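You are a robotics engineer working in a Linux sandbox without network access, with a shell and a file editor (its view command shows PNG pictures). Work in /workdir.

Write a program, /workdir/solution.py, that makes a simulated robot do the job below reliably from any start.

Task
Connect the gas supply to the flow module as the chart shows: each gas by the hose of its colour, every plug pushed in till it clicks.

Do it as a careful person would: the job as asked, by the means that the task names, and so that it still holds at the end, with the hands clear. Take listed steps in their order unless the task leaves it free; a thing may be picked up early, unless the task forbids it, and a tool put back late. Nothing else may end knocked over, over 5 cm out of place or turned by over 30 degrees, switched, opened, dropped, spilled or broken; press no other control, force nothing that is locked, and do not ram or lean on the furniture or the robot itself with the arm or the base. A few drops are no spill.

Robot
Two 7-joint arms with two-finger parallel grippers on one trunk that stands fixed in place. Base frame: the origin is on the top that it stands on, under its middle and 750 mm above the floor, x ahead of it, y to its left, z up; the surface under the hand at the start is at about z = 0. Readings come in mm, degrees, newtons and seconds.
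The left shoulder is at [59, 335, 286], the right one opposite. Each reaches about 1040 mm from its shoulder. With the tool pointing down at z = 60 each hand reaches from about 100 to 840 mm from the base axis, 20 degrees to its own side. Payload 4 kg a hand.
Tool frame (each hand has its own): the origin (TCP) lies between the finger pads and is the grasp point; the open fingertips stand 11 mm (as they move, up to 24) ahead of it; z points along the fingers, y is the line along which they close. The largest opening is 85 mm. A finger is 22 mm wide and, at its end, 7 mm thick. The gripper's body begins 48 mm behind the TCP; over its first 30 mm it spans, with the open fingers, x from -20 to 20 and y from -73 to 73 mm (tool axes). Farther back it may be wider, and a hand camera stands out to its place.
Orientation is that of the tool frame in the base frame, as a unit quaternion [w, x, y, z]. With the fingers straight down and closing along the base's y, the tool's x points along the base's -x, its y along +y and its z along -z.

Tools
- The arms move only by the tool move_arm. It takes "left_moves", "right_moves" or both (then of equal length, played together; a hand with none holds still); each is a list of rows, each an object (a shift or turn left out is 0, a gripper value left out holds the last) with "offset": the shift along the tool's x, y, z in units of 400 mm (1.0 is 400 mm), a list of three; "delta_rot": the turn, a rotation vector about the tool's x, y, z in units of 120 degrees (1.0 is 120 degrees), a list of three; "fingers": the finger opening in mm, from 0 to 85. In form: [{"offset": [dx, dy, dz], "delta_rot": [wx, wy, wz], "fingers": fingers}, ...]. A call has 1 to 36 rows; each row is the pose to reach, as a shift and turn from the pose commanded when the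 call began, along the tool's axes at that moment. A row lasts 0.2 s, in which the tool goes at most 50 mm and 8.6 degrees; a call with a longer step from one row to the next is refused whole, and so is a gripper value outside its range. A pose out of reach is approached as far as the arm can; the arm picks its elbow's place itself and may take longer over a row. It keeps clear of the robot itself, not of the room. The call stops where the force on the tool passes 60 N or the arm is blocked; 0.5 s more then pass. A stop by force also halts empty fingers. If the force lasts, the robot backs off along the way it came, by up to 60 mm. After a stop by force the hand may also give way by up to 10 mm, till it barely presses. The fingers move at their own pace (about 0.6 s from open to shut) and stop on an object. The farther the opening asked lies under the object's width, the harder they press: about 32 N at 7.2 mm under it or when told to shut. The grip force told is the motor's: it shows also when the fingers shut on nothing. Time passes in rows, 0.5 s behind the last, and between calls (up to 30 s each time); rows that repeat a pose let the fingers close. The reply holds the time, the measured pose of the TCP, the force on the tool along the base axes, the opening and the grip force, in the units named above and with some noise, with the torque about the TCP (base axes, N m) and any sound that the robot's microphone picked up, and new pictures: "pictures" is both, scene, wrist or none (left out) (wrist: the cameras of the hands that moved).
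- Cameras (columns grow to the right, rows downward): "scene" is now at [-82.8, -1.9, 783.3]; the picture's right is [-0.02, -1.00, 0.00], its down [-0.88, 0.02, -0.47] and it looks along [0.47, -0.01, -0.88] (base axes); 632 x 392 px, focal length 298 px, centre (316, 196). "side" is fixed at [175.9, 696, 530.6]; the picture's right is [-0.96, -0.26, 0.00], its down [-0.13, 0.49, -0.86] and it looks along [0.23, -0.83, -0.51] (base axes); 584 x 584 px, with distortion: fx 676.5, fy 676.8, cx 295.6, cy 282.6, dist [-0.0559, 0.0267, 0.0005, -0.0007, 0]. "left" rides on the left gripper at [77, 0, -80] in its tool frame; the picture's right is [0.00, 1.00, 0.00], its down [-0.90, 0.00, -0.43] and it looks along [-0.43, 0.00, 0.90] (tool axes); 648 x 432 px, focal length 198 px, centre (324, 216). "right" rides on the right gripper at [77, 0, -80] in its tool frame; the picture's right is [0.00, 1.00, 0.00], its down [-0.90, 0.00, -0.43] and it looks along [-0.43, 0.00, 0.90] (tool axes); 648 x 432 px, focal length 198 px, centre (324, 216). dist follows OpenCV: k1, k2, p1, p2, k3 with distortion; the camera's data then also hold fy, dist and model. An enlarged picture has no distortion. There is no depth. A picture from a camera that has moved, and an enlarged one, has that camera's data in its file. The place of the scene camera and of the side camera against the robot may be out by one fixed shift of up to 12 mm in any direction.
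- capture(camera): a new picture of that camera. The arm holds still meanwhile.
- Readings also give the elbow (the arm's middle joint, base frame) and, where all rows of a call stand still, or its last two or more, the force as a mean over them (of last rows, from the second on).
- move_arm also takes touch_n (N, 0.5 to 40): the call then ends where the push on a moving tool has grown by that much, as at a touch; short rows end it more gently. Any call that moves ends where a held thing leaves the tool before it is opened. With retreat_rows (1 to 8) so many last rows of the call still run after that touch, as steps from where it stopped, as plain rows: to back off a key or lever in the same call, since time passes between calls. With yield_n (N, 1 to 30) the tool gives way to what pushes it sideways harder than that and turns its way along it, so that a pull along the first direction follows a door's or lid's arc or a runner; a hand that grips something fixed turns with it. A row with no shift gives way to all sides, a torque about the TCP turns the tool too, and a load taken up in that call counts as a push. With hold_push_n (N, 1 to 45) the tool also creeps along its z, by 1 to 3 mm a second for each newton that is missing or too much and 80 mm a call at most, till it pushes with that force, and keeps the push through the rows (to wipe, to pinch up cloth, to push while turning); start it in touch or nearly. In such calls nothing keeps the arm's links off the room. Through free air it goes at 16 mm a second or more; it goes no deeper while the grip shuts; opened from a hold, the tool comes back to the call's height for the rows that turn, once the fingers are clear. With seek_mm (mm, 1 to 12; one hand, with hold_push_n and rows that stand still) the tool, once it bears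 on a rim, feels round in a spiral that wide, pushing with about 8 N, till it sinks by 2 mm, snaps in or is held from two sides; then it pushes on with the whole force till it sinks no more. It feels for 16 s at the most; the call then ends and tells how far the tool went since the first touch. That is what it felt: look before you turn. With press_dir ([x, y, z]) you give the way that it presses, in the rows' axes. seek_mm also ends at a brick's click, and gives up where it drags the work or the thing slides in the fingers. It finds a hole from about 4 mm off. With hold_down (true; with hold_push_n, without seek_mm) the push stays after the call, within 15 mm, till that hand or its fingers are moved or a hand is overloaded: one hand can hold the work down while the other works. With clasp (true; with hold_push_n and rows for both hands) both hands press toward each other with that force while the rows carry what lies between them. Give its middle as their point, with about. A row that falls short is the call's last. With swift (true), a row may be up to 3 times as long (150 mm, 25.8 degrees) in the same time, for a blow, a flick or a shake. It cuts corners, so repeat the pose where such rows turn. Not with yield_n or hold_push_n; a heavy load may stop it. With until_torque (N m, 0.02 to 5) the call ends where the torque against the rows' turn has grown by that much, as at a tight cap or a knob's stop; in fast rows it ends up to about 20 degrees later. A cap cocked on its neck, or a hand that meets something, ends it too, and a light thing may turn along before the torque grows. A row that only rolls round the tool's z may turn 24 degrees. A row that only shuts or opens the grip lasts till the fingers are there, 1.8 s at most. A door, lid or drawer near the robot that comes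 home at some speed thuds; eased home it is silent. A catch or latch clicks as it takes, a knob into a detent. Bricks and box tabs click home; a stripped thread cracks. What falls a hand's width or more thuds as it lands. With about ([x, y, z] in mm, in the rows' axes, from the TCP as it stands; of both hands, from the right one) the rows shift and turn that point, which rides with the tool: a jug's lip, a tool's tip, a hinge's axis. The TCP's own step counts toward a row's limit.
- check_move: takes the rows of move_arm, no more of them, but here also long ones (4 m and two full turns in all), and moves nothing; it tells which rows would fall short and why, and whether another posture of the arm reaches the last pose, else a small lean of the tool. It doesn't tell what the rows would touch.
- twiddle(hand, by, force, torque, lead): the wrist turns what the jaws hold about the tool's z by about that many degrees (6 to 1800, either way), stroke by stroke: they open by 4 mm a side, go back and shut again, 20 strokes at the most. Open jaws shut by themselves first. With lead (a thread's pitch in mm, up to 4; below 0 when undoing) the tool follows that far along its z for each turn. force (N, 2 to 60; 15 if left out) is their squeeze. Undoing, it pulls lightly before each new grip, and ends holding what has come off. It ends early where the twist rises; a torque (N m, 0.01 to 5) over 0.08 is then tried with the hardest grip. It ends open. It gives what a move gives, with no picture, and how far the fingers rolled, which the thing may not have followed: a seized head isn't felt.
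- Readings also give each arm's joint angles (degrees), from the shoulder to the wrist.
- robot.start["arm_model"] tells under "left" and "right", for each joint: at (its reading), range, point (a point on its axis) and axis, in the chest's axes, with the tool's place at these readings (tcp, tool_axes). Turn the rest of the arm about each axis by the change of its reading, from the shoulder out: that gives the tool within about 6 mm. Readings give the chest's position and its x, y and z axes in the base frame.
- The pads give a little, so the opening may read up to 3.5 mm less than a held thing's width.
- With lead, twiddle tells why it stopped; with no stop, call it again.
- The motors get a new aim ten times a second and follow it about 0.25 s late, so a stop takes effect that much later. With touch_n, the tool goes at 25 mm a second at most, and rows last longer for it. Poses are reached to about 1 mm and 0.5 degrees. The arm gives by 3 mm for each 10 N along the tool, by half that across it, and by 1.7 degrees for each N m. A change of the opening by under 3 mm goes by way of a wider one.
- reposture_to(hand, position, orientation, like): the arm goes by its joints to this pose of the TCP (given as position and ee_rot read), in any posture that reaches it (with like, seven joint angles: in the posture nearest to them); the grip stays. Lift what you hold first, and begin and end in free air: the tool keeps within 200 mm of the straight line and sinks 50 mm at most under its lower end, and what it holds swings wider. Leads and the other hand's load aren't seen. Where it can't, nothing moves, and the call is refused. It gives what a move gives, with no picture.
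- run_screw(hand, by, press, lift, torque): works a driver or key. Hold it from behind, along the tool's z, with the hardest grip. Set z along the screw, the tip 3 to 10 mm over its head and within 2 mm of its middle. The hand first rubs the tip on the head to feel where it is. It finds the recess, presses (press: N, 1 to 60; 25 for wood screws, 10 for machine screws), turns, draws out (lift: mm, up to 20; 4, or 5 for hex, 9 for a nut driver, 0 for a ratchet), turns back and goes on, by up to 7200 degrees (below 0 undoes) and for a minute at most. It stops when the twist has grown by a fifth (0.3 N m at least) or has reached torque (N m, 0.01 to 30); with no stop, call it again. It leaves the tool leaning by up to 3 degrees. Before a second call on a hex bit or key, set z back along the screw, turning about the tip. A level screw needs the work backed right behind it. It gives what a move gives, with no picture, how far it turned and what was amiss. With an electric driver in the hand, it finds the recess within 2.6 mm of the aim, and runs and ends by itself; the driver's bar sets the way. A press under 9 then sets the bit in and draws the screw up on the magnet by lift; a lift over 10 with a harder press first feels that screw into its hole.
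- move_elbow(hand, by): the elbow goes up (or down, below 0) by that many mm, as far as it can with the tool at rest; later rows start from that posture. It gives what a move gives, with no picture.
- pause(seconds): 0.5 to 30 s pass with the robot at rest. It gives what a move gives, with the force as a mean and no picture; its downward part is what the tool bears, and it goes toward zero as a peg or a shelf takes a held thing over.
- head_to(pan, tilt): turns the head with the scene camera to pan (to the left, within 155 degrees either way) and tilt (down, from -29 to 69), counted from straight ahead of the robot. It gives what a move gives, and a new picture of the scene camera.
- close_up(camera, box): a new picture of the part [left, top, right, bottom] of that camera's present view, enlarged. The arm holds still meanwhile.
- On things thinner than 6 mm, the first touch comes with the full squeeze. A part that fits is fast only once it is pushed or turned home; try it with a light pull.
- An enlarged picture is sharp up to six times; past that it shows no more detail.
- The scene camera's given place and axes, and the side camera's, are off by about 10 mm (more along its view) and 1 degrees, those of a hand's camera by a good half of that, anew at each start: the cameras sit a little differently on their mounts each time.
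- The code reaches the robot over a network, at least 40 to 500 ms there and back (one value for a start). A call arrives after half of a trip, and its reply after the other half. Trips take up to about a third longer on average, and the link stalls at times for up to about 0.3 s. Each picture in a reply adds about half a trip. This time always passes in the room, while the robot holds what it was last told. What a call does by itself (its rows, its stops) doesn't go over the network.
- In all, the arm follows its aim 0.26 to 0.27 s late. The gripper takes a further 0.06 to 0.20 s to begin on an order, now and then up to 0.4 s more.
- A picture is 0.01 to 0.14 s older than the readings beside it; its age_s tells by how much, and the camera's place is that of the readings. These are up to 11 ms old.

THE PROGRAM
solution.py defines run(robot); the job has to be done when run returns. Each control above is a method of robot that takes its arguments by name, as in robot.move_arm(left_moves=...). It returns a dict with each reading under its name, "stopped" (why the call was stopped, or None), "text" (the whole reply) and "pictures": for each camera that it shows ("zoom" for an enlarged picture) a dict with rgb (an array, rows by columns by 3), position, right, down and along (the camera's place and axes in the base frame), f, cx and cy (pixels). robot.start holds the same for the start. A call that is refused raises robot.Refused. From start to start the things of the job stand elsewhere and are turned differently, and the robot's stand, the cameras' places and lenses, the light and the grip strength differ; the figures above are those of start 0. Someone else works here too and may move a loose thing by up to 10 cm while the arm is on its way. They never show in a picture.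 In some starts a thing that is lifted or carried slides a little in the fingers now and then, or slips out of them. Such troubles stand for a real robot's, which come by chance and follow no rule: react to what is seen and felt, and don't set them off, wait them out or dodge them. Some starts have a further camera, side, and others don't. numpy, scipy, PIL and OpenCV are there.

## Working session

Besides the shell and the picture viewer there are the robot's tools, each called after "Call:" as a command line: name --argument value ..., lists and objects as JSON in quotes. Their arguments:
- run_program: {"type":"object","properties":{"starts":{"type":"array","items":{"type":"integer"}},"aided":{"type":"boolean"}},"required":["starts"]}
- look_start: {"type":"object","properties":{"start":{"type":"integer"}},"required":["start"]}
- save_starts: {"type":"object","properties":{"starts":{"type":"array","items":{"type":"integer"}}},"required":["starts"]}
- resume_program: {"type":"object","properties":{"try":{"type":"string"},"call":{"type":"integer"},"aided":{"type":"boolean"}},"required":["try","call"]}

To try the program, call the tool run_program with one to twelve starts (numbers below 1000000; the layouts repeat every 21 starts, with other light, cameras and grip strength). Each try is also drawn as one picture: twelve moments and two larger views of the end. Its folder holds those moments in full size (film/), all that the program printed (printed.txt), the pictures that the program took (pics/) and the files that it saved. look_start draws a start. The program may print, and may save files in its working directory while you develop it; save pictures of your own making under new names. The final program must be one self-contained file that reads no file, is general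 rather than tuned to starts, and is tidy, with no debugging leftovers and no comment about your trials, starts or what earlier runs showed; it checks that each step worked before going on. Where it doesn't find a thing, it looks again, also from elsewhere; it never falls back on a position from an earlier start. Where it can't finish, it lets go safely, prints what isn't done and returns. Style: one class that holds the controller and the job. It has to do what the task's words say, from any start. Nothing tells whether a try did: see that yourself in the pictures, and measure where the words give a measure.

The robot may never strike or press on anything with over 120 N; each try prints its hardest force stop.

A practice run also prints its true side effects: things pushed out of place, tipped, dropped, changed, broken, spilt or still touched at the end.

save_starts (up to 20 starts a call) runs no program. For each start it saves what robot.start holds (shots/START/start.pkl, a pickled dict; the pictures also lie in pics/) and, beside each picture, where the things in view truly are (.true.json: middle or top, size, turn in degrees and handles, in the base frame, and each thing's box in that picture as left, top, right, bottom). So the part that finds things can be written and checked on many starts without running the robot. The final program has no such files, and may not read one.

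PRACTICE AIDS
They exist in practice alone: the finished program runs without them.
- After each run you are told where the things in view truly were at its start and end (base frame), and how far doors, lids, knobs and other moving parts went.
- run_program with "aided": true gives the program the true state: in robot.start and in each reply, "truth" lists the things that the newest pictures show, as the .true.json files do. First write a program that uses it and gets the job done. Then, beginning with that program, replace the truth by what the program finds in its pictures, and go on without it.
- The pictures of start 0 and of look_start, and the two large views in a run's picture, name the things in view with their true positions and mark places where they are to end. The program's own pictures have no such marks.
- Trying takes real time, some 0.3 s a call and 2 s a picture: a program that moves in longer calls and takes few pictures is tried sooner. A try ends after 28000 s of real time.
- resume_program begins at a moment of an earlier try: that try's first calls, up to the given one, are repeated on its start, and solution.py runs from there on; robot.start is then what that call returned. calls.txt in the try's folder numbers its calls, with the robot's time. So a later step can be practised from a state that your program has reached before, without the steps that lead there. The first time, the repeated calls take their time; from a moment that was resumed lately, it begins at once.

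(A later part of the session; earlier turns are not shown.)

```bash
cd /workdir/dev; sed -n 1,520p main.py
```

```text
"""Connect the gas supply to the flow module with the coloured hoses, as the chart shows.

Lengths are in mm and angles in degrees, in the robot's base frame. A tool pose is the array
[x, y, z, yaw, tilt, roll]. At zero angles the fingers point down and the hand's camera is on the
robot's side of them; tilt leans the fingertips forward, away from the camera.
"""
from contextlib import suppress
from itertools import takewhile
from types import SimpleNamespace

import cv2
import numpy as np
from scipy import ndimage
from scipy.optimize import least_squares, linear_sum_assignment
from scipy.spatial.transform import Rotation

HANDS = ('left', 'right')
SIDE = {'left': 1, 'right': -1}
PARKED = {'left': np.array([360., 500., 340., 95., -15., 0.]),
          'right': np.array([360., -500., 340., -95., -15., 0.])}
READY = {'left': np.array([270., 120., 330., 50., -5., 0.]),
         'right': np.array([270., -120., 330., -50., -5., 0.])}
SHOULDER = {'left': np.array([60., 332., 286.]), 'right': np.array([60., -332., 286.])}
UPPER_ARM, FOREARM, WRIST_TO_TCP, ELBOW_SWING = 420.8, 314.4, 309.5, 33.
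MAST_RADIUS, ARM_BASE_RADIUS = 62., 75.
FINGERTIP, PAD_HALF_WIDTH = 23.6, 11.
GRIP_TILT, CARRY_HEIGHT = 8., 75.
TUG, PUSH, HARD_PUSH = 8., 17., 25.
MOST_STEPS = 90

# Places to look for the sockets from: x, y, z and tilt.
SOCKET_VIEWPOINTS = ((330, 0, 200, 28), (300, 30, 240, 32), (360, -30, 260, 20), (250, 0, 200, 28), (330, 50, 180, 25))

# Places to survey the bench from: distance before the boxes, y, tilt, and how far back the map goes.
BENCH_VIEWPOINTS = ((160, 0, -5, -20), (200, 130, -20, -130), (200, -130, -20, -130), (120, 60, -5, 0),
                    (120, -60, -5, 0), (250, 0, -20, -130))

# Hue and saturation of the five colours, with the bench top taken as neutral.
COLOURS = {'brown': (19, .46), 'red': (0, .63), 'blue': (225, .65), 'green': (135, .5),
           'yellow': (48, .72)}

# The two boxes: a row of five ringed sockets on each front face.
SOCKET_HEIGHT, SOCKET_PITCH, RING_RADIUS = 40., 46., 13.
BOX_HEIGHT, BOX_HALF_WIDTH, BRACKET_WIDTH, CHART_SETBACK = 100., 135., 25., 80.

# A plug, measured along its axis from the middle of its coloured sleeve.
PLUG_RADIUS, SLEEVE_RADIUS, CONE_RADIUS, HOSE_RADIUS = 7., 6.7, 4.55, 2.
SLEEVE_END, HOSE_START, COLLAR_END, PIN_END = 11.4, 19., 18.5, 33.
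HOSE_LENGTH = 560.

# The figures 1 to 5 in the chart's type: nine rows of ink, from 0 to 9.
DIGITS = ('014999 899998 538998 018997 018997 029997 039996 039995 049994',
          '069982 598798 795399 452597 002992 029930 299300 899774 999995',
          '169983 698799 563299 004996 004994 341598 992598 997895 389950',
          '007997 019997 059796 087695 394695 791794 998998 666997 000892',
          '499998 598665 596430 699996 463498 331498 993597 997895 389960')


def tool_axes(pose):
    """The tool's axes (as columns) for one pose or a stack of them."""
    angles = np.asarray(pose, float)[..., 3:] * [1, -1, 1]
    return Rotation.from_euler('ZYX', angles, degrees=True).as_matrix() * [-1, 1, -1]


def heading(yaw):
    """The level unit vector(s) that point along a yaw angle."""
    yaw = np.radians(yaw)
    return np.stack([np.cos(yaw), np.sin(yaw), np.zeros_like(yaw)], -1)


def bearing(vectors):
    """The yaw angle(s) that vectors point along."""
    return np.degrees(np.arctan2(vectors[..., 1], vectors[..., 0]))


def wrap(angle):
    return (angle + 180) % 360 - 180


def grid(*axes):
    """All combinations of the given values, one to a row."""
    return np.stack(np.meshgrid(*axes, indexing='ij'), -1).reshape(-1, len(axes)).astype(float)


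def project(view, points):
    """The pixels at which points show in a view."""
    local = (np.asarray(points, float) - view.eye) @ view.axes
    return view.centre + view.f * local[..., :2] / np.maximum(local[..., 2:], 1e-3)


def lookup(image, pixels, outside=0.):
    """Interpolated values of an image at any array of pixel places."""
    flat = np.clip(pixels.reshape(-1, 2) - .5, -1e4, 1e4).astype(np.float32)
    count = len(flat)
    padded = np.resize(flat, (count // 512 + 1, 512, 2))
    values = cv2.remap(image, padded, None, cv2.INTER_LINEAR, borderValue=(outside,) * 4)
    return values.reshape((-1,) + image.shape[2:])[:count].reshape(pixels.shape[:-1] + image.shape[2:])


def sample(view, image, points, outside=0.):
    """The values of an image, which belongs to this view, where points show in it."""
    return lookup(image, project(view, points), outside)


def remounted(view, fix):
    """The view with its camera shifted by fix[:3] and turned by fix[3:], in the camera's axes."""
    moved = SimpleNamespace(**vars(view))
    moved.eye = view.eye + view.axes @ fix[:3]
    moved.axes = view.axes @ Rotation.from_rotvec(fix[3:], degrees=True).as_matrix()
    return moved


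def tints(image):
    """How much (0 to 1) each pixel of a white-balanced image shows of each of the colours."""
    hue, saturation, value = cv2.split(cv2.cvtColor(image.astype(np.float32), cv2.COLOR_RGB2HSV))
    off = np.stack([np.abs(wrap(hue - h)) for h, _ in COLOURS.values()])
    nearest = off.argmin(0)
    clear = np.clip((saturation * value - .03) / .04, 0, 1) * (off.min(0) < 30)
    return {colour: (np.clip((saturation / full - .3) / .4, 0, 1) * clear * (nearest == k)).astype(np.float32)
            for k, (colour, (_, full)) in enumerate(COLOURS.items())}


def socket_row(box):
    """The five sockets, from left to right, of a box given as [x, y, z, yaw] of the middle one."""
    return box[:3] + np.outer(2 - np.arange(5), SOCKET_PITCH * heading(box[3] + 90))


def round_rings(box):
    """Points that frame the rings of a box."""
    return (socket_row(box)[:, None] + grid([0], [-24, 24], [-24, 24])).reshape(-1, 3)


def ring_likeness(view, centres):
    """How much the view looks, at each of these points, like an upright ring with a dark hole."""
    turn = np.linspace(0, 2 * np.pi, 12, endpoint=False)
    spokes = np.stack([0 * turn, np.cos(turn), np.sin(turn)], -1)
    middle, ring, around = (np.log(sample(view, view.image, centres[:, None] + offsets) + 12)
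                            for offsets in (np.zeros((1, 3)), 9 * spokes, 16.5 * spokes))
    step = ring - around
    mean_step = step.mean(1, keepdims=True)
    weakest = np.sort((step * mean_step).sum(2) / (np.linalg.norm(mean_step, axis=2) + 1e-6), 1)[:, 1]
    mottle = np.linalg.norm(ring - ring.mean(1, keepdims=True), axis=2).mean(1)
    return np.clip(np.minimum(weakest - mottle, 2 * (ring - middle).mean(1).max(1)), 0, .6).astype(np.float32)


def find_boxes(view):
    """Both rows of ringed sockets in one view, as [supply, flow module]; None if they don't show.

    The camera may sit a little higher or lower than it is said to, so the rows are sought at several scales.
    """
    xs, ys = np.arange(300., 680., 2.), np.arange(-540., 540., 2.)
    centres = grid(xs, ys, [SOCKET_HEIGHT])
    score = ring_likeness(view, centres).reshape(len(xs), len(ys))
    score = ndimage.maximum_filter(score, 3) + cv2.GaussianBlur(score, (0, 0), 1) / 4
    likely = np.argsort(-score.ravel())[:600]
    index, yaws, scales = grid(likely, np.arange(-24, 25, 1.5), np.arange(.84, 1.2, .015)).T
    middles, pitches = centres[index.astype(int)], SOCKET_PITCH * scales[:, None] * heading(yaws + 90)
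    places = middles[:, None] + (2 - np.arange(5))[:, None] * pitches[:, None]
    each = lookup(score, ((places[..., :2] - [xs[0], ys[0]]) / 2 + .5)[..., ::-1])
    merit = each.mean(1) + each.min(1)
    boxes = []
    for _ in range(2):
        best = merit.argmax()
        if merit[best] < .4 or each[best].min() < .2:
            return None
        boxes.append(np.append(view.eye + (middles[best] - view.eye) / scales[best], yaws[best]))
        merit[np.linalg.norm(middles - middles[best], axis=1) < 5 * SOCKET_PITCH] = 0
    return np.array(sorted(boxes, key=lambda box: -np.ptp(ring_colours(view, box), axis=1).mean()))


def ring_colours(view, box):
    """The colours of a box's five rings, each as a share of the ring's brightness."""
    spokes = grid([0], [-6.5, 6.5], [-6.5, 6.5])
    colours = np.median(sample(view, view.image, socket_row(box)[:, None] + spokes), 1)
    return colours / (colours.max(1, keepdims=True) + 1)


def ring_pixel(view, centre, yaw):
    """The exact pixel of the middle of the ring near a point, from its outer edge; None unless all of it shows."""
    near = centre + grid([0], np.arange(-18, 19, 1.5), np.arange(-18, 19, 1.5))
    likeness = ring_likeness(view, near)
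    if likeness.max() > .2:
        centre = near[likeness > .9 * likeness.max()].mean(0)
    turn = np.linspace(0, 2 * np.pi, 48, endpoint=False)
    across, up = heading(yaw + 90), np.array([0, 0, 1.])
    spokes = np.outer(np.cos(turn), across) + np.outer(np.sin(turn), up)
    terms = np.stack([np.cos(turn), np.sin(turn), turn * 0 + 1, np.cos(2 * turn), np.sin(2 * turn)], 1)
    for span in (6, 4, 2):
        radii = RING_RADIUS + np.arange(-span, span, .1)
        profiles = sample(view, view.image, centre + spokes[:, None] * radii[:, None], np.nan)
        if np.isnan(profiles).any():
            return None
        slopes = np.linalg.norm(ndimage.gaussian_filter1d(profiles, 4, 1, order=1, mode='nearest'), axis=2)
        edge = radii[slopes.argmax(1)]
        weights = np.ones(len(turn))
        for _ in range(8):
            fit = np.linalg.lstsq(terms * weights[:, None], edge * weights, rcond=None)[0]
            misfit = edge - terms @ fit
            weights = 1 / np.hypot(1, misfit / .3)
        centre = centre + fit[0] * across + fit[1] * up
    whole = (np.abs(misfit) < .5).mean() > .9 and abs(fit[2] - RING_RADIUS) < .9
    return project(view, centre) if whole else None


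def adjust(views, boxes):
    """The camera's mounting error and the boxes' places that agree best with the rings in the views.

    Also gives the misfit that remains, in pixels; it is infinite if too few rings were seen.
    """
    guess, error = np.concatenate([np.zeros(6), boxes.ravel()]), np.inf

    def sockets(values):
        return np.concatenate([socket_row(box) for box in values[6:].reshape(2, 4)])

    def misfit(values, sightings):
        places = sockets(values)
        errors = [(project(remounted(view, values[:6]), places[found]) - pixels).ravel() * 200 / view.f
                  for view, found, pixels in sightings]
        leash = [values[:3] / 8, values[3:6], values[[8, 12]] - SOCKET_HEIGHT, (values[6:] - boxes.ravel()) / 30]
        return np.concatenate(errors + [.1 * part for part in leash])

    for _ in range(4):
        sightings = []
        for view in views:
            seen = remounted(view, guess[:6])
            pixels = [ring_pixel(seen, place, guess[9 + 4 * (k // 5)]) for k, place in enumerate(sockets(guess))]
            found = [k for k, pixel in enumerate(pixels) if pixel is not None]
            if found:
                sightings.append((view, found, np.array([pixels[k] for k in found])))
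        if not sightings:
            break
        fit = least_squares(misfit, guess, args=(sightings,), loss='soft_l1', f_scale=.3)
        enough = sum(len(found) > 1 for _, found, _ in sightings) >= 4
        guess, error = fit.x, np.sqrt(np.mean(fit.fun ** 2)) if enough else np.inf
    return guess[:6], guess[6:].reshape(2, 4), error


def chart_bars(view):
    """The pixel boxes (left, top, width, height) of the chart's coloured bars; None unless all show."""
    image = cv2.GaussianBlur(view.image, (0, 0), 1)
    bars = {}
    for colour, tint in tints(image / np.median(image, (0, 1))).items():
        solid = cv2.morphologyEx((tint > .5).astype(np.uint8), cv2.MORPH_OPEN, np.ones((3, 3)))
        blobs = [blob for blob in cv2.connectedComponentsWithStats(solid)[2][1:]
                 if 2.5 < blob[2] / blob[3] < 8 and blob[4] > .4 * blob[2] * blob[3]]
        if not blobs:
            return None
        bars[colour] = max(blobs, key=lambda blob: blob[4])[:4]
    boxes = np.array(list(bars.values()))
    stacked = max(np.ptp(boxes[:, 0]), np.ptp(boxes[:, 2])) < .4 * np.median(boxes[:, 2])
    return bars if stacked else None


def digit_beside(view, bar):
    """The dark figure right of a chart bar, as a 9 by 6 picture of its ink."""
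    left, top, width, height = bar
    middle = top + height // 2
    patch = view.image[max(middle - width // 4, 0):middle + width // 4, left + width + 2:left + width * 7 // 5].mean(2)
    if patch.size < 50:
        return None
    ink = np.clip((np.percentile(patch, 80) - patch) / (np.percentile(patch, 80) - patch.min() + 1), 0, 1)
    blobs = cv2.connectedComponentsWithStats((ink > .5).astype(np.uint8))[2][1:]
    if not len(blobs):
        return None
    x, y, w, h, _ = max(blobs, key=lambda blob: blob[3])
    return cv2.resize(ink[y:y + h, x:x + w], (6, 9), interpolation=cv2.INTER_AREA)


def chart_numbers(view):
    """The flow module's inlet number for each colour as the chart gives it; None if it can't be read."""
    bars = chart_bars(view)
    figures = [digit_beside(view, bar) for bar in (bars or {}).values()]
    if not figures or any(figure is None for figure in figures):
        return None
    shapes = [[int(ink) for ink in digit.replace(' ', '')] for digit in DIGITS]
    likeness = np.corrcoef([figure.ravel() for figure in figures], shapes)[:5, 5:]
    rows, numbers = linear_sum_assignment(-likeness)
    if likeness[rows, numbers].min() < .6:
        return None
    return {colour: int(number) + 1 for colour, number in zip(bars, numbers)}


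def top_view(views, low, high, scale):
    """Views from one place merged into a map of the bench between two corners, scale mm to the pixel."""
    eye = views[0].eye
    xs, ys = (np.arange(high[k] - scale / 2, low[k], -scale) for k in (0, 1))
    points = grid(xs, ys, [PLUG_RADIUS]).reshape(len(xs), len(ys), 3)
    image = np.full(points.shape, np.nan, np.float32)
    for view in views:
        part = sample(view, view.image, points, np.nan)
        white = np.nanmedian(part[::3, ::3], (0, 1))
        image = np.where(np.isnan(image), part / white, image)
    image = np.nan_to_num(image, nan=1.)
    light = np.log(image.mean(2) + .1)
    fine = light - cv2.GaussianBlur(light, (0, 0), 3 / scale)
    top = SimpleNamespace(image=image, white=white, eye=eye, scale=scale, points=points,
                          axes=np.array([[0., -1, 0], [-1, 0, 0], [0, 0, -1]]),
                          f=(eye[2] - PLUG_RADIUS) / scale, centre=(np.array(high) - eye[:2])[::-1] / scale,
                          tint=tints(cv2.GaussianBlur(image, (0, 0), .6)),
                          glint=np.clip(cv2.GaussianBlur(np.abs(fine), (0, 0), 1.2 / scale) / .2, 0, 1))
    top.coloured = sum(top.tint.values())
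    return top


def on_top(along, across, radius):
    """Points (along, across, up) on the upper side of a round part of the plug."""
    points = grid(along, across, [0])
    points[:, 2] = np.sqrt(np.maximum(radius ** 2 - points[:, 1] ** 2, 0))
    return points


def plug_likeness(top, colour, poses):
    """How well a level plug of this colour matches the map at each pose [x, y, z, yaw]."""
    ahead, beside = heading(poses[:, 3])[:, None], heading(poses[:, 3] + 90)[:, None]

    def values(image, part):
        points = poses[:, None, :3] + part[:, :1] * ahead + part[:, 1:2] * beside + part[:, 2:] * [0, 0, 1]
        return sample(top, image, points)

    tint = top.tint[colour]
    sleeve = on_top(np.linspace(-10, 10, 7), np.linspace(-5.8, 5.8, 5), PLUG_RADIUS)
    front = np.concatenate([on_top([13.5, 17], [-4.5, 0, 4.5], PLUG_RADIUS), on_top([23, 27, 31], [0], 3.5)])
    back = np.concatenate([on_top([-14, -17], [0], 4), grid([-14.5], [-5.5, 5.5], [0])])
    own = values(tint, sleeve).mean(1)
    hidden = values(top.coloured, sleeve).mean(1) - own
    hose = values(tint, grid([-22, -25, -28], [-2.5, 0, 2.5], [0])).reshape(-1, 3, 3).max(2).mean(1)
    shine = values(top.glint, front) * (1 - values(top.coloured, front))
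    return (own + .4 * hidden + .3 * hose + .4 * shine.mean(1)
            - .6 * values(tint, grid(np.linspace(-10, 10, 5), [-9.5, 9.5], [0])).mean(1)
            - .6 * values(tint, front).mean(1) - .3 * values(tint, back).mean(1))


def fit_plug(top, colour, place):
    """The plug of this colour that best explains the map near a place, with its sleeve's middle as centre."""
    poses = grid([-5, 0, 5], [-5, 0, 5], [0], np.arange(0, 360, 15)) + [*place, 0]
    likeness = plug_likeness(top, colour, poses)
    first = poses[likeness.argmax()]
    turned = np.abs(wrap(poses[:, 3] - first[3])) > 90
    fits = []
    for pose in (first, poses[turned][likeness[turned].argmax()]):
        for shift, turn in ((2, 6), (1, 3), (.4, 1.2)):
            steps = np.arange(-2, 3)
            near = pose + grid(shift * steps, shift * steps, [0], turn * steps)
            values = plug_likeness(top, colour, near)
            pose = near[values.argmax()]
        fits.append((values.max(), pose))
    (score, pose), (other, _) = sorted(fits, key=lambda fit: -fit[0])
    return SimpleNamespace(colour=colour, centre=pose[:3], yaw=wrap(pose[3]), score=score, margin=score - other)


def find_plugs(top, colour, ignored):
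    """The plugs of one colour on the map, best match first, but for any that show at the ignored places."""
    mass, surround = (cv2.GaussianBlur(top.tint[colour], (0, 0), size / top.scale) for size in (4.5, 14))
    peaks = (mass == ndimage.maximum_filter(mass, int(12 / top.scale))) & (mass > .38) & (mass - surround > .2)
    plugs = []
    for place in top.points[peaks][np.argsort((surround - mass)[peaks])][:8]:
        known = [plug.centre for plug in plugs] + list(ignored)
        if any(np.linalg.norm(project(top, place) - project(top, other)) * top.scale < 13 for other in known):
            continue
        plug = fit_plug(top, colour, place)
        if plug.score > 1.05 and all(np.linalg.norm(plug.centre - other.centre) > 12 for other in plugs):
            plugs.append(plug)
    return sorted(plugs, key=lambda plug: -plug.score)


def trace_hose(top, plug, steps=60):
    """Points [x, y, z, yaw] every 5 mm along a plug's hose, also under other hoses, as far as it shows."""
    tint = cv2.GaussianBlur(top.tint[plug.colour], (0, 0), 1.2 / top.scale)
    evidence = np.maximum(tint, .4 * top.coloured)
    start = plug.centre - HOSE_START * heading(plug.yaw)
    paths, merit = np.array([[[*start, plug.yaw + 180]]]), np.zeros(1)
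    bends = np.arange(-27., 28., 4.5)
    for k in range(steps):
        ends = np.repeat(paths[:, -1], len(bends), 0)
        ends[:, 3] += np.tile(bends, len(paths))
        ends[:, :3] += 5 * heading(ends[:, 3])
        ends[:, 2] = max(HOSE_RADIUS, start[2] * (1 - k / 18))
        gain = np.repeat(merit, len(bends)) + sample(top, evidence, ends[:, :3]) - np.tile(bends / 45, len(paths)) ** 2
        order = np.argsort(-gain)
        distinct = np.unique(np.round(ends[order] / [1.5, 1.5, 1, 9]), axis=0, return_index=True)[1]
        keep = order[np.sort(distinct)[:40]]
        paths, merit = np.concatenate([paths[keep // len(bends)], ends[keep, None]], 1), gain[keep]
    hose = paths[0]
    own = sample(top, tint, hose[:, :3])
    retraced = np.tril((np.linalg.norm(hose[:, None, :2] - hose[:, :2], axis=2) < 3)
                       & (np.abs(wrap(hose[:, None, 3] - hose[:, 3])) > 150)).any(1)
    faded = [np.convolve(values, np.ones(span), 'valid') < .6
             for values, span in ((sample(top, evidence, hose[:, :3]), 3), (own, min(20, steps)))]
    lost = min((k for signs in (retraced, *faded) for k in np.flatnonzero(signs)), default=steps)
    return hose[:max(np.flatnonzero(own[:lost + 1] > .4), default=0) + 1]


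def stand_in(colour, centre, yaw):
    """A plug that is supposed at a place, and not seen there."""
    return SimpleNamespace(colour=colour, centre=centre, yaw=yaw, score=0.)


def far_end(top, plugs):
    """A stand-in for the plug at the far end of the longest hose that leads off from any of these, or None."""
    hose = max((trace_hose(top, plug, int(HOSE_LENGTH / 5)) for plug in plugs), key=len)
    end, yaw = hose[-1, :3], hose[-1, 3]
    return stand_in(plugs[0].colour, end + HOSE_START * heading(yaw), yaw) if len(hose) > 8 else None


def strokes(top, lines):
    """A map with ones along these lines, each given by its points and its half width."""
    drawn = np.zeros_like(top.coloured)
    for points, radius in lines:
        cv2.polylines(drawn, [project(top, points).astype(np.int32)], False, 1, int(2 * radius / top.scale))
    return drawn


def surroundings(top, plug, hose, others):
    """Three maps in one: the plug with its hose, whatever else lies about, and the other plugs alone."""
    def axis(of, *lengths):
        return of.centre + np.outer(lengths, heading(of.yaw))

    def outline(of):
        return [(axis(of, -6, COLLAR_END - 5), PLUG_RADIUS), (axis(of, 2 - HOSE_START, PIN_END - 3), 3.5)]

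    lead = np.vstack([plug.centre, hose[:, :3]])
    own = np.maximum(strokes(top, outline(plug)), .5 * strokes(top, [(lead, HOSE_RADIUS)]))
    own_colour = strokes(top, [(axis(plug, -8, 8), PLUG_RADIUS + 2.5), (lead, HOSE_RADIUS + 2.5)])
    other_end = strokes(top, [(trace_hose(top, other, 42)[:, :3], HOSE_RADIUS) for other in others
                              if other.colour == plug.colour])
    bodies = strokes(top, [line for other in others for line in outline(other)])
    other_colours = top.coloured - top.tint[plug.colour]
    clutter = np.maximum.reduce([other_colours, top.coloured * (1 - own_colour), bodies, other_end])
    disc = cv2.getStructuringElement(cv2.MORPH_ELLIPSE, (int(9 / top.scale),) * 2)
    return np.dstack([own, clutter, np.maximum(bodies, cv2.morphologyEx(clutter, cv2.MORPH_OPEN, disc))])


def room_round(top, clutter):
    """A map of the distance to the nearest clutter."""
    return np.minimum(cv2.distanceTransform((clutter < .5).astype(np.uint8), cv2.DIST_L2, 3) * top.scale, 100)


def socket_gap(top, colour, socket, yaw):
    """How far the plug of this colour stands out from being home in a socket; None if it isn't in it."""
    gaps = np.arange(-3, 14, .2)
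    centres = socket - (COLLAR_END + gaps)[:, None] * heading(yaw)
    axes = np.stack([heading(yaw), heading(yaw + 90), [0, 0, 1]])

    def tint(along, across, radius=PLUG_RADIUS):
        return sample(top, top.tint[colour], centres[:, None] + on_top(along, across, radius) @ axes).mean(1)

    across = [-3, -1.5, 0, 1.5, 3]
    sleeve = tint(np.linspace(-9, 9, 7), [-4.5, -2, 0, 2, 4.5])
    front = tint(SLEEVE_END - np.array([.4, 1, 2]), across) - tint(SLEEVE_END + np.array([.4, 1, 2]), across)
    back = tint([.4 - SLEEVE_END, 1 - SLEEVE_END], across) - tint([-13, -14.5, -16], [-2, 0, 2], 4)
    match = sleeve + front + .5 * back
    best = match.argmax()
    return gaps[best] if sleeve[best] > .6 and match[best] > 1 else None


def sleeve_edges(margin):
    """Points (along, across, up) just inside and just outside those edges of the sleeve that show from behind."""
    def arc(along, radius, angles):
        points = grid(along, np.radians(angles))
        return np.stack([points[:, 0], radius * np.sin(points[:, 1]), radius * np.cos(points[:, 1])], 1)

    upper, lower = np.linspace(-60, 60, 11), [-132, -122, -112, -102, -95, 95, 102, 112, 122, 132]
    return [np.concatenate([arc([SLEEVE_END + 1.5 * out], SLEEVE_RADIUS, upper),
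                            arc([-SLEEVE_END], CONE_RADIUS - out, upper),
                            arc([-SLEEVE_END], SLEEVE_RADIUS + out, lower)]) for out in (-margin, margin)]


def fit_hold(view, colour, expected):
    """How a plug sits in the fingers, from a white-balanced view in the tool's frame; None if not properly.

    A hold is [x, y, z, tilt]: the sleeve's middle in the tool's frame, and the tilt that sets the plug level.
    """
    tint = tints(cv2.GaussianBlur(view.image, (0, 0), 1.5))

    def seen(image, holds, part):
        tilt = np.radians(holds[:, 3])
        sin, cos, zero = np.sin(tilt), np.cos(tilt), 0 * tilt
        axes = np.array([[-cos, zero, sin], [zero, zero + 1, zero], [-sin, zero, -cos]]).transpose(2, 0, 1)
        return sample(view, image, holds[:, None, :3] + part @ axes).mean(1)

    body = on_top(np.linspace(-9, 9, 7), [-4, 0, 4], PLUG_RADIUS)
    sight = np.append(expected[:3] - view.eye, 0) / np.linalg.norm(expected[:3] - view.eye)
    moves = np.array([sight, [0, 1, 0, 0], [sight[2], 0, -sight[0], 0], [0, 0, 0, 1]])
    near = np.arange(-3, 4)
    hold = expected
    for margin, steps in ((.9, ([-3, 0, 3], [-2, -1, 0, 1, 2], np.arange(-9, 9, .6), np.arange(-24, 25, 3))),
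                          (.5, (near, .25 * near, .25 * near, near)),
                          (.25, (.4 * near, .08 * near, .08 * near, .4 * near))):
        holds = hold + grid(*steps) @ moves
        inside, outside = (seen(tint[colour], holds, part) for part in sleeve_edges(margin))
        match = inside - outside + .5 * seen(tint[colour], holds, body)
        best = (match - .008 * (holds[:, 2] - expected[2]) ** 2 - .002 * np.abs(holds[:, 3] - expected[3])).argmax()
        hold = holds[best]
    foreign = seen(sum(tint.values()) - tint[colour], hold[None], on_top(np.arange(-10, 18), [-3, 3], PLUG_RADIUS))
    return hold if match[best] > .75 and foreign[0] < .2 else None


def carrying(hold, centre, yaw):
    """The tool pose that puts a held plug level, with its sleeve's middle at a point."""
    pose = np.array([0, 0, 0, yaw, hold[3], 0.])
    pose[:3] = centre - tool_axes(pose) @ hold[:3]
    return pose


def touching(places, yaws, tilts):
    """Tool poses with the fingertips on the bench, either side of things that lie at these places."""
    tilt = np.radians(tilts)
    height = FINGERTIP * np.cos(tilt) + PAD_HALF_WIDTH * np.abs(np.sin(tilt))
    level = places[:, :2] - ((height - PLUG_RADIUS) * np.tan(tilt))[:, None] * heading(yaws)[:, :2]
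    return np.column_stack([level, height, yaws, tilts, 0 * tilts])


def raised(pose, height):
    return pose + [0, 0, height, 0, 0, 0]


def at_height(pose, height):
    return raised(pose, height - pose[2])
```

```bash
cd /workdir/dev; sed -n 520,900p main.py
```

```text
def gripper_outline(poses, openings):
    """Points on the outside of the fingers, the gripper's body, the wrist and the camera, for each pose."""
    sections = [(11, 7, 24), (11, 13, 14), (13, 15, 0), (14, 17, -13), (14, 31, -27), (18, 42, -48), (20, 52, -70)]
    fingers = np.concatenate([grid([-x, x], [-y, 0, y], [z]) for x, y, z in sections])
    wrist = [47 * heading(yaw) - [0, 0, back] for yaw in range(0, 360, 45) for back in (85, 160, 260)]
    points = np.concatenate([fingers, wrist, grid([45, 75, 105], [-30, 30], [-110, -68])])
    spread = np.zeros_like(points)
    spread[:len(fingers), 1] = np.sign(fingers[:, 1]) / 2
    local = points + np.reshape(openings, (-1, 1, 1)) * spread
    return poses[:, None, :3] + local @ tool_axes(poses).transpose(0, 2, 1)


def postures(hand, poses):
    """The joint angles that reach each pose with the elbow swung outward, well clear of the head."""
    axes = tool_axes(poses)
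    line = poses[:, :3] - WRIST_TO_TCP * axes[:, :, 2] - SHOULDER[hand]
    span = np.linalg.norm(line, axis=1)
    lift = np.arccos(np.clip((UPPER_ARM ** 2 + span ** 2 - FOREARM ** 2) / (2 * UPPER_ARM * span), -1, 1))
    bend = np.arccos(np.clip((span ** 2 - UPPER_ARM ** 2 - FOREARM ** 2) / (2 * UPPER_ARM * FOREARM), -1, 1))
    swing = np.full(len(poses), -SIDE[hand] * np.radians(ELBOW_SWING))
    toward_wrist = np.column_stack([np.radians(bearing(line)), np.arccos(line[:, 2] / span), swing])
    upper = Rotation.from_euler('ZYZ', toward_wrist) * Rotation.from_rotvec(np.outer(-lift, [0, 1, 0]))
    wrist = (upper * Rotation.from_rotvec(np.outer(bend, [0, 1, 0]))).inv() * Rotation.from_matrix(axes * [-1, -1, 1])
    joints = np.column_stack([upper.as_euler('ZYZ'), bend, wrist.as_euler('ZYZ')])
    return np.degrees(joints) * [-SIDE[hand], 1, SIDE[hand], 1, SIDE[hand], 1, SIDE[hand]]


def within_wrist_range(hand, poses):
    """The poses with their yaw counted as this arm's wrist can take it, and the degrees its joints have to spare."""
    joints = postures(hand, poses)
    usual = SIDE[hand] * (80 - joints[:, 6])
    poses = poses.copy()
    poses[:, 3] = usual + wrap(poses[:, 3] - usual)
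    return poses, np.minimum.reduce([170 - np.abs(joints[:, 6]), 6 * (145 - joints[:, 3]), 3 * (joints[:, 3] - 20)])


def sleeve_grips(plug):
    """Ways to take a plug by its sleeve, each with a cost for its awkwardness.

    A grip's run leads from the sleeve to where the open fingers come down; from there they plough in.
    """
    shift, skew, tilt, gape, run = grid([0, -3.5, -7], np.arange(-50, 51, 10), [GRIP_TILT, 18], [20, 25],
                                        [0, 18, 30, 42, -18, -30, -42]).T
    places = plug.centre + np.outer(shift, heading(plug.yaw))
    costs = ((skew / 36) ** 2 - shift / 12 + (tilt - GRIP_TILT) / 16 + (25 - gape) / 20
             + (run != 0) * (.4 + np.abs(run) / 90 + np.abs(skew) / 40) + (run < 0) * tilt / 30)
    return SimpleNamespace(pinch=False, place=places, pose=touching(places, plug.yaw + skew, tilt), cost=costs,
                           opening=gape + .48 * np.abs(skew), run=np.outer(run, heading(plug.yaw)))


def hose_grips(drags):
    """Ways to pinch a hose for each of these drags, each with a cost for its awkwardness."""
    index, skew, flip, tilt, gape = grid(range(len(drags)), np.arange(-56, 57, 14), [0, 180], [0, 8, 16], [13, 20]).T
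    drags = np.array(drags)[index.astype(int)]
    starts = np.array([drag.start for drag in drags])
    costs = 2 + np.array([drag.cost for drag in drags]) + (skew / 50) ** 2 + tilt / 24 + (20 - gape) / 20
    openings = (gape + 2 * PAD_HALF_WIDTH * np.abs(np.sin(np.radians(skew)))) / np.cos(np.radians(skew))
    return SimpleNamespace(pinch=True, place=starts[:, :3], pose=touching(starts, starts[:, 3] + skew + flip, tilt),
                           cost=costs, opening=openings, run=0 * starts[:, :3], drag=drags)


def trailed(chain, ends):
    """Where the links of a chain lie when its first one has been pulled straight to each of these ends."""
    links = np.linalg.norm(np.diff(chain, axis=0), axis=1)
    chains = np.tile(chain[:, None], (1, len(ends), 1))
    for share in np.linspace(.1, 1, 10):
        chains[0] = chain[0] + share * (ends - chain[0])
        for k, link in enumerate(links):
            span = chains[k + 1] - chains[k]
            chains[k + 1] = chains[k] + span * link / np.maximum(np.linalg.norm(span, axis=1, keepdims=True), link)
    return chains


def crowding(top, maps, grips):
    """For each grip, a cost for what lies under and between the fingers where they come down, and in their way."""
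    def seen(along, shares, outward=(0,), part=1.):
        along, share, out = grid(along, shares, outward).T
        across = share * grips.opening[:, None] + np.sign(share) * out
        points = ((grips.place + part * grips.run)[:, None] + along[:, None] * heading(grips.pose[:, None, 3])
                  + across[..., None] * heading(grips.pose[:, None, 3] + 90))
        return np.moveaxis(sample(top, maps, points), 2, 0)

    pad = np.linspace(-12, 12, 9)
    first, midway, last = (seen(pad, [-.5, .5], [0, 2.5, 5, 7.5], part) for part in (1, .5, 0))
    between, gripped = (seen(pad, np.linspace(-.42, .42, 8), part=part) for part in (1, 0))
    through = np.minimum(*(seen(end * np.array([13, 17, 21]), np.linspace(-.55, .55, 15))[1].max(1) for end in (-1, 1)))
    landing = 2 * first[1].max(1) + 4 * first[1].mean(1) + 10 * between[1].mean(1) + 3 * through
    ploughed = 3 * last[1].mean(1) + 3 * gripped[1].mean(1)
    on_own = np.hstack([first[0], midway[0], last[0]]).max(1)
    outside = seen(pad, [-.5, .5], [10, 13])
    on_others = np.hstack([first[2], midway[2], last[2], between[2], gripped[2], .3 * outside[2]]).max(1)
    return landing + ploughed + 3.5 * on_own + 4 * on_others


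def shifted(poses, shifts):
    return poses + np.concatenate([shifts, 0 * shifts], -1)


class HoseJob:
    """The controller of both arms and the job that they do."""

    def __init__(self, robot):
        self.robot = robot
        self.reading = robot.start
        self.aim = {hand: self.measured(hand, 0.) for hand in HANDS}
        self.hand = None
        self.lens = {}
        for hand in HANDS:
            view, axes = self.as_view(robot.start['pictures'][hand]), tool_axes(self.aim[hand])
            view.eye, view.axes = (view.eye - self.aim[hand][:3]) @ axes, axes.T @ view.axes
            self.lens[hand] = view
        self.fix = {hand: np.zeros(6) for hand in HANDS}
        self.pad_offset = dict.fromkeys(HANDS, 0.)
        self.boxes_seen_by = {}
        self.white = np.ones(3)
        self.gas = {}
        self.seated = set()
        self.pressed = set()
        self.heard_click = self.heard_pop = False
        self.tried = {colour: [] for colour in COLOURS}

    # ---- Motion

    def note(self, reply):
        """Keep a reply as the latest reading, and mind whether a plug was heard to click in or to pop out."""
        self.reading = reply
        self.heard_click |= 'snap' in str(reply.get('heard'))
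        self.heard_pop |= 'pop' in str(reply.get('heard'))

    def measured(self, hand, near_yaw):
        """The hand's pose as last read, its yaw counted from the nearest full turn."""
        w, x, y, z = self.reading[hand + '_ee_rot']
        axes = Rotation.from_quat([x, y, z, w]).as_matrix()
        yaw, pitch, roll = Rotation.from_matrix(axes * [-1, 1, -1]).as_euler('ZYX', degrees=True)
        return np.array([*self.reading[hand + '_position'], near_yaw + wrap(yaw - near_yaw), -pitch, roll])

    def rows(self, hand, path):
        """A list of poses as rows of move_arm."""
        start = self.aim[hand]
        axes = tool_axes(start)
        return [{'offset': ((pose[:3] - start[:3]) @ axes / 400).tolist(),
                 'delta_rot': (Rotation.from_matrix(axes.T @ tool_axes(pose)).as_rotvec(degrees=True) / 120).tolist()}
                for pose in path]

    def path(self, hand, goals, step, turn=8.):
        """Poses from the hand's aim through the goals, at most step mm and turn degrees apart."""
        path = [self.aim[hand]]
        for goal in goals:
            start, change = path[-1], goal - path[-1]
            count = int(max(np.linalg.norm(change[:3]) / step, np.linalg.norm(change[3:]) / turn)) + 1
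            path += [start + change * k / count for k in range(1, count + 1)]
        return path[1:]

    def play(self, paths, fingers=None, rest=2, **options):
        """Run the hands' paths together and let them settle. True if nothing stopped them."""
        def shortfall():
            return max(np.abs(self.measured(hand, path[-1][3]) - path[-1]).max() for hand, path in paths.items())

        count = max(map(len, paths.values())) + rest
        paths = {hand: path + path[-1:] * (count - len(path)) for hand, path in paths.items()}
        for first in range(0, count, 36):
            moves = {hand + '_moves': self.rows(hand, path[first:first + 36]) for hand, path in paths.items()}
            if fingers is not None:
                moves[self.hand + '_moves'][0]['fingers'] = fingers
            self.note(self.robot.move_arm(**moves, **options))
            for hand, path in paths.items():
                self.aim[hand] = path[first:first + 36][-1]
            if self.reading['stopped']:
                break
        if not self.reading['stopped'] and shortfall() > 3:
            self.note(self.robot.pause(seconds=.6))
        for hand in paths:
            self.aim[hand] = self.measured(hand, self.aim[hand][3])
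        return not self.reading['stopped'] and shortfall() < 6

    def move(self, *goals, step=45., **options):
        """Move the working hand through the goals."""
        return self.play({self.hand: self.path(self.hand, goals, step)}, **options)

    def bring(self, hand, pose, fingers):
        """Make this the working hand and take it to a pose in free air, elbow outward. The other hand parks."""
        if hand != self.hand:
            goals = {hand: READY[hand], self.hand: PARKED.get(self.hand)}
            self.play({each: self.path(each, [goal], 45.) for each, goal in goals.items() if each}, rest=0)
            self.hand = hand
        above = raised(pose, max(170 - pose[2], 0))
        x, y, z, w = Rotation.from_matrix(tool_axes(above)).as_quat()
        with suppress(self.robot.Refused):
            self.note(self.robot.reposture_to(hand=hand, position=above[:3].tolist(), orientation=[w, x, y, z],
                                              like=postures(hand, above[None])[0].tolist()))
            self.aim[hand] = self.measured(hand, pose[3])
        return self.move(pose, fingers=fingers, rest=3)

    def park_both(self):
        """Take both hands up, away from the boxes and out to the sides."""
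        paths = {}
        for hand, pose in self.aim.items():
            parked = PARKED[hand]
            back = np.array([min(pose[0], parked[0]), pose[1], max(pose[2], 250), pose[3] + 25 * SIDE[hand], 0, 0])
            paths[hand] = self.path(hand, [back, parked] if abs(pose[1]) < 400 else [parked], 45.)
        self.play(paths)
        self.hand = None

    def in_reach(self, *goals):
        """Whether the working hand can move through the goals."""
        rows = self.rows(self.hand, self.path(self.hand, goals, 120., 30.))
        return 'every row is in reach' in self.robot.check_move(**{self.hand + '_moves': rows})['text']

    def ease(self, *goals, force=5, fingers=None):
        """Move slowly through the goals, but stop at a touch. True if there was none."""
        return self.move(*goals, step=5., rest=1, touch_n=force, fingers=fingers)

    def grip(self):
        """Shut the fingers, and give the width of what is between them."""
        self.note(self.robot.move_arm(**{self.hand + '_moves': [{'fingers': 0}]}))
        return self.width

    @property
    def width(self):
        return self.reading[self.hand + '_grip_width']

    def let_go(self, opening=26):
        """Open the fingers and draw them back, clear of what they held."""
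        pose = self.aim[self.hand]
        self.move(pose, fingers=max(opening, self.width), rest=1)
        away = shifted(pose, -30 * tool_axes(pose)[:, 2])
        self.move(away, raised(away, max(120 - away[2], 10)), step=30., rest=1)

    def rise_free(self):
        """Rise slowly with open fingers. If a connected hose has caught on them, give it slack and shake it off."""
        for twist in (0, 40, -40, 70, -70):
            pose = self.aim[self.hand]
            if np.linalg.norm(self.reading[self.hand + '_ft_force']) < 5:
                if not self.seated or self.ease(raised(pose, 140), fingers=85) or not self.reading['stopped']:
                    return
            slack = np.array([self.boxes[:, 0].min() - 150, pose[1] / 2, 120, np.clip(pose[3], -60, 60), 0, 0])
            low = slack + [0, 0, -55, twist, 0, 0]
            self.move(slack, low, fingers=85, step=20.)
            self.move(raised(low, 55), step=20., fingers=40 if twist else 85)

    def clearance(self, poses, openings):
        """How far the hand stays, at each pose, from the boxes, the chart, the seated plugs and the robot."""
        points = gripper_outline(poses, openings)
        level, height = points[..., :2], points[..., 2]
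        gaps = [np.linalg.norm(level, axis=2) - MAST_RADIUS]
        gaps += [np.linalg.norm(level - base[:2], axis=2) - ARM_BASE_RADIUS for base in SHOULDER.values()]
        for index, box in enumerate(self.boxes):
            before, aside = (box[:3] - points) @ heading(box[3]), (points - box[:3]) @ heading(box[3] + 90)
            beside = np.abs(aside) - BOX_HALF_WIDTH - BRACKET_WIDTH
            gaps += [np.maximum.reduce([before, height - BOX_HEIGHT - 4, beside]), before + CHART_SETBACK]
            gaps += [np.maximum.reduce([before - 55, np.abs(aside - (2 - k) * SOCKET_PITCH) - 12, height - box[2] - 10])
                     for k in range(5) if (index, k) in self.seated]
        return np.min(gaps, (0, 2))

    # ---- Pictures

    @staticmethod
    def as_view(picture):
        return SimpleNamespace(image=picture['rgb'].astype(np.float32), eye=np.array(picture['position'], float),
                               axes=np.stack([picture['right'], picture['down'], picture['along']], 1),
                               f=picture['f'], centre=np.array([picture['cx'], picture['cy']]))

    def zoom(self, camera, whole, pixels):
        """An enlarged view of that part of the camera's whole view which holds these pixels."""
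        size = np.array(whole.image.shape[1::-1])
        pixels = np.clip(pixels, 0, size)
        half = np.maximum(np.ptp(pixels, axis=0) / size, 1 / 6).max() * size / 2
        middle = np.clip((pixels.min(0) + pixels.max(0)) / 2, half, size - half)
        box = [int(round(edge)) for edge in (*(middle - half), *(middle + half))]
        return self.as_view(self.robot.close_up(camera=camera, box=box)['pictures']['zoom'])

    def raw_look(self, points):
        """The working hand's enlarged view of these points, with the camera where it is said to be."""
        pose, whole = self.aim[self.hand], SimpleNamespace(**vars(self.lens[self.hand]))
        whole.eye, whole.axes = pose[:3] + tool_axes(pose) @ whole.eye, tool_axes(pose) @ whole.axes
        return self.zoom(self.hand, whole, project(remounted(whole, self.fix[self.hand]), points))

    def look(self, points):
        """The working hand's enlarged view of these points, with the camera where it was found to be."""
        return remounted(self.raw_look(points), self.fix[self.hand])

    # ---- The sockets

    @property
    def boxes(self):
        """The supply and the flow module, as the working hand's camera placed them."""
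        return self.boxes_seen_by[self.hand]

    def calibrate(self, hand, x, y, z, tilt):
        """Find the sockets with this hand's camera, and from more views its true mounting too. True if all agree."""
        self.bring(hand, np.array([x, y, z, 0., tilt, 0.]), 85)
        self.fix[hand] = np.zeros(6)
        views = [self.raw_look(grid([x + 60, x + 200], [y - 380, y + 380], [SOCKET_HEIGHT]))]
        boxes = find_boxes(views[0])
        if boxes is None:
            return False
        order = (0, 1) if hand == 'right' else (1, 0)
        for index, turn in zip(np.repeat(order, 2), (0, 40, -40, 0) if hand == 'right' else (0, -40, 40, 0)):
            box = boxes[index]
            stand = box[:2] - (50 * heading(box[3]) + 30 * heading(box[3] + turn))[:2]
            self.move(np.array([*stand, BOX_HEIGHT + 40, box[3] + turn, 12., 0.]), rest=3)
            views.append(self.raw_look(round_rings(box)))
        self.fix[hand], self.boxes_seen_by[hand], error = adjust(views, boxes)
        return error < .3

    def socket(self, socket):
        """The place and the yaw of a socket, which is named by its box and its count from the left."""
        box = self.boxes[socket[0]]
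        return socket_row(box)[socket[1]], box[3]

    def from_boxes(self, points):
        """How far points on the bench lie before the boxes, or beside them."""
        return np.minimum(*(np.maximum((box[:3] - points) @ heading(box[3]),
                                       np.abs((box[:3] - points) @ heading(box[3] + 90)) - BOX_HALF_WIDTH)
                            for box in self.boxes))

    def off_work_area(self, points):
        """How far points lie outside that part of the bench where both hands can work freely."""
        bases = [190 - np.linalg.norm(points[..., :2] - base[:2], axis=-1) for base in SHOULDER.values()]
        aside = np.abs(points[..., 1] - self.boxes[:, 1].mean())
        edges = [45 - (box[:3] - points) @ heading(box[3]) for box in self.boxes] + [110 - points[..., 0], aside - 365]
        return np.clip(np.maximum.reduce(bases + edges), 0, None)

    def read_chart(self):
        """The flow module's inlet number for each colour, or None."""
        for pan, tilt, far in ((0, 42, 640), (0, 36, 700), (10, 45, 640), (-10, 45, 640), (0, 30, 900)):
            whole = self.as_view(self.robot.head_to(pan=pan, tilt=tilt)['pictures']['scene'])
            numbers = chart_numbers(self.zoom('scene', whole, project(whole, grid([480, far], [-300, 300], [90, 440]))))
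            if numbers:
                return numbers
        return None

    def assign_gases(self, numbers, distance):
        """Give each outlet the colour of its ring, and each inlet the colour that the chart gives its number."""
        supply = self.boxes[0]
        stand = supply[:3] - distance * heading(supply[3]) + [0, 0, 110]
        self.move(np.array([*stand, supply[3], 12., 0.]), rest=3)
        view = self.look(round_rings(supply))
        face = sample(view, view.image, socket_row(supply)[:4] - SOCKET_PITCH / 2 * heading(supply[3] + 90))
        view.image = view.image / np.median(face, 0) * 128
        shown = np.array([tint[0] for tint in tints(ring_colours(view, supply)[None]).values()])
        colours, outlets = linear_sum_assignment(-shown)
        for colour, outlet in zip(COLOURS, outlets):
            self.gas[0, int(outlet)] = self.gas[1, numbers[colour] - 1] = colour
        return shown[colours, outlets].min() > .3

    # ---- The bench

    def survey(self, distance, y, tilt, rear):
        """A map of the whole bench before the boxes, as seen from high above."""
        face = self.boxes[:, 0].mean()
        self.bring(self.hand, np.array([face - distance, y, 375, 0, tilt, 0.]), 85)
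        xs = (rear, (face + rear) / 2, face + 40)
        views = [self.look(grid(xs[k:k + 2], [-15 * side, 490 * side], [0])) for k in (0, 1) for side in (1, -1)]
        return top_view(views, (xs[0], -520), (xs[2], 520), 1.)

    def map_round(self, point, reach):
        """A fine map of the bench round a point, as seen from where the hand is."""
        low, high = point[:2] - reach, point[:2] + reach
        top = top_view([self.look(grid(*zip(low, high), [PLUG_RADIUS]))], low, high, .5)
        self.white = top.white / top.white.mean()
        return top

    def seated_plugs(self, colour):
        """Stand-ins for the plugs of this colour that are in their sockets."""
        sockets = [self.socket(socket) for socket in self.seated if self.gas[socket] == colour]
        return [stand_in(colour, place - COLLAR_END * heading(yaw), yaw) for place, yaw in sockets]

    def loose_plugs(self, top):
        """The plugs on the map that are not in a socket."""
        plugs = []
        for colour in COLOURS:
            homes = [plug.centre for plug in self.seated_plugs(colour)]
            found = [plug for plug in find_plugs(top, colour, homes) if self.from_boxes(plug.centre) > 3]
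            plugs += found[:2 - len(homes)]
        return plugs

    def hidden_plugs(self, top, plugs):
        """Stand-ins for the plugs that don't show, found by following their hoses."""
        ends = []
```

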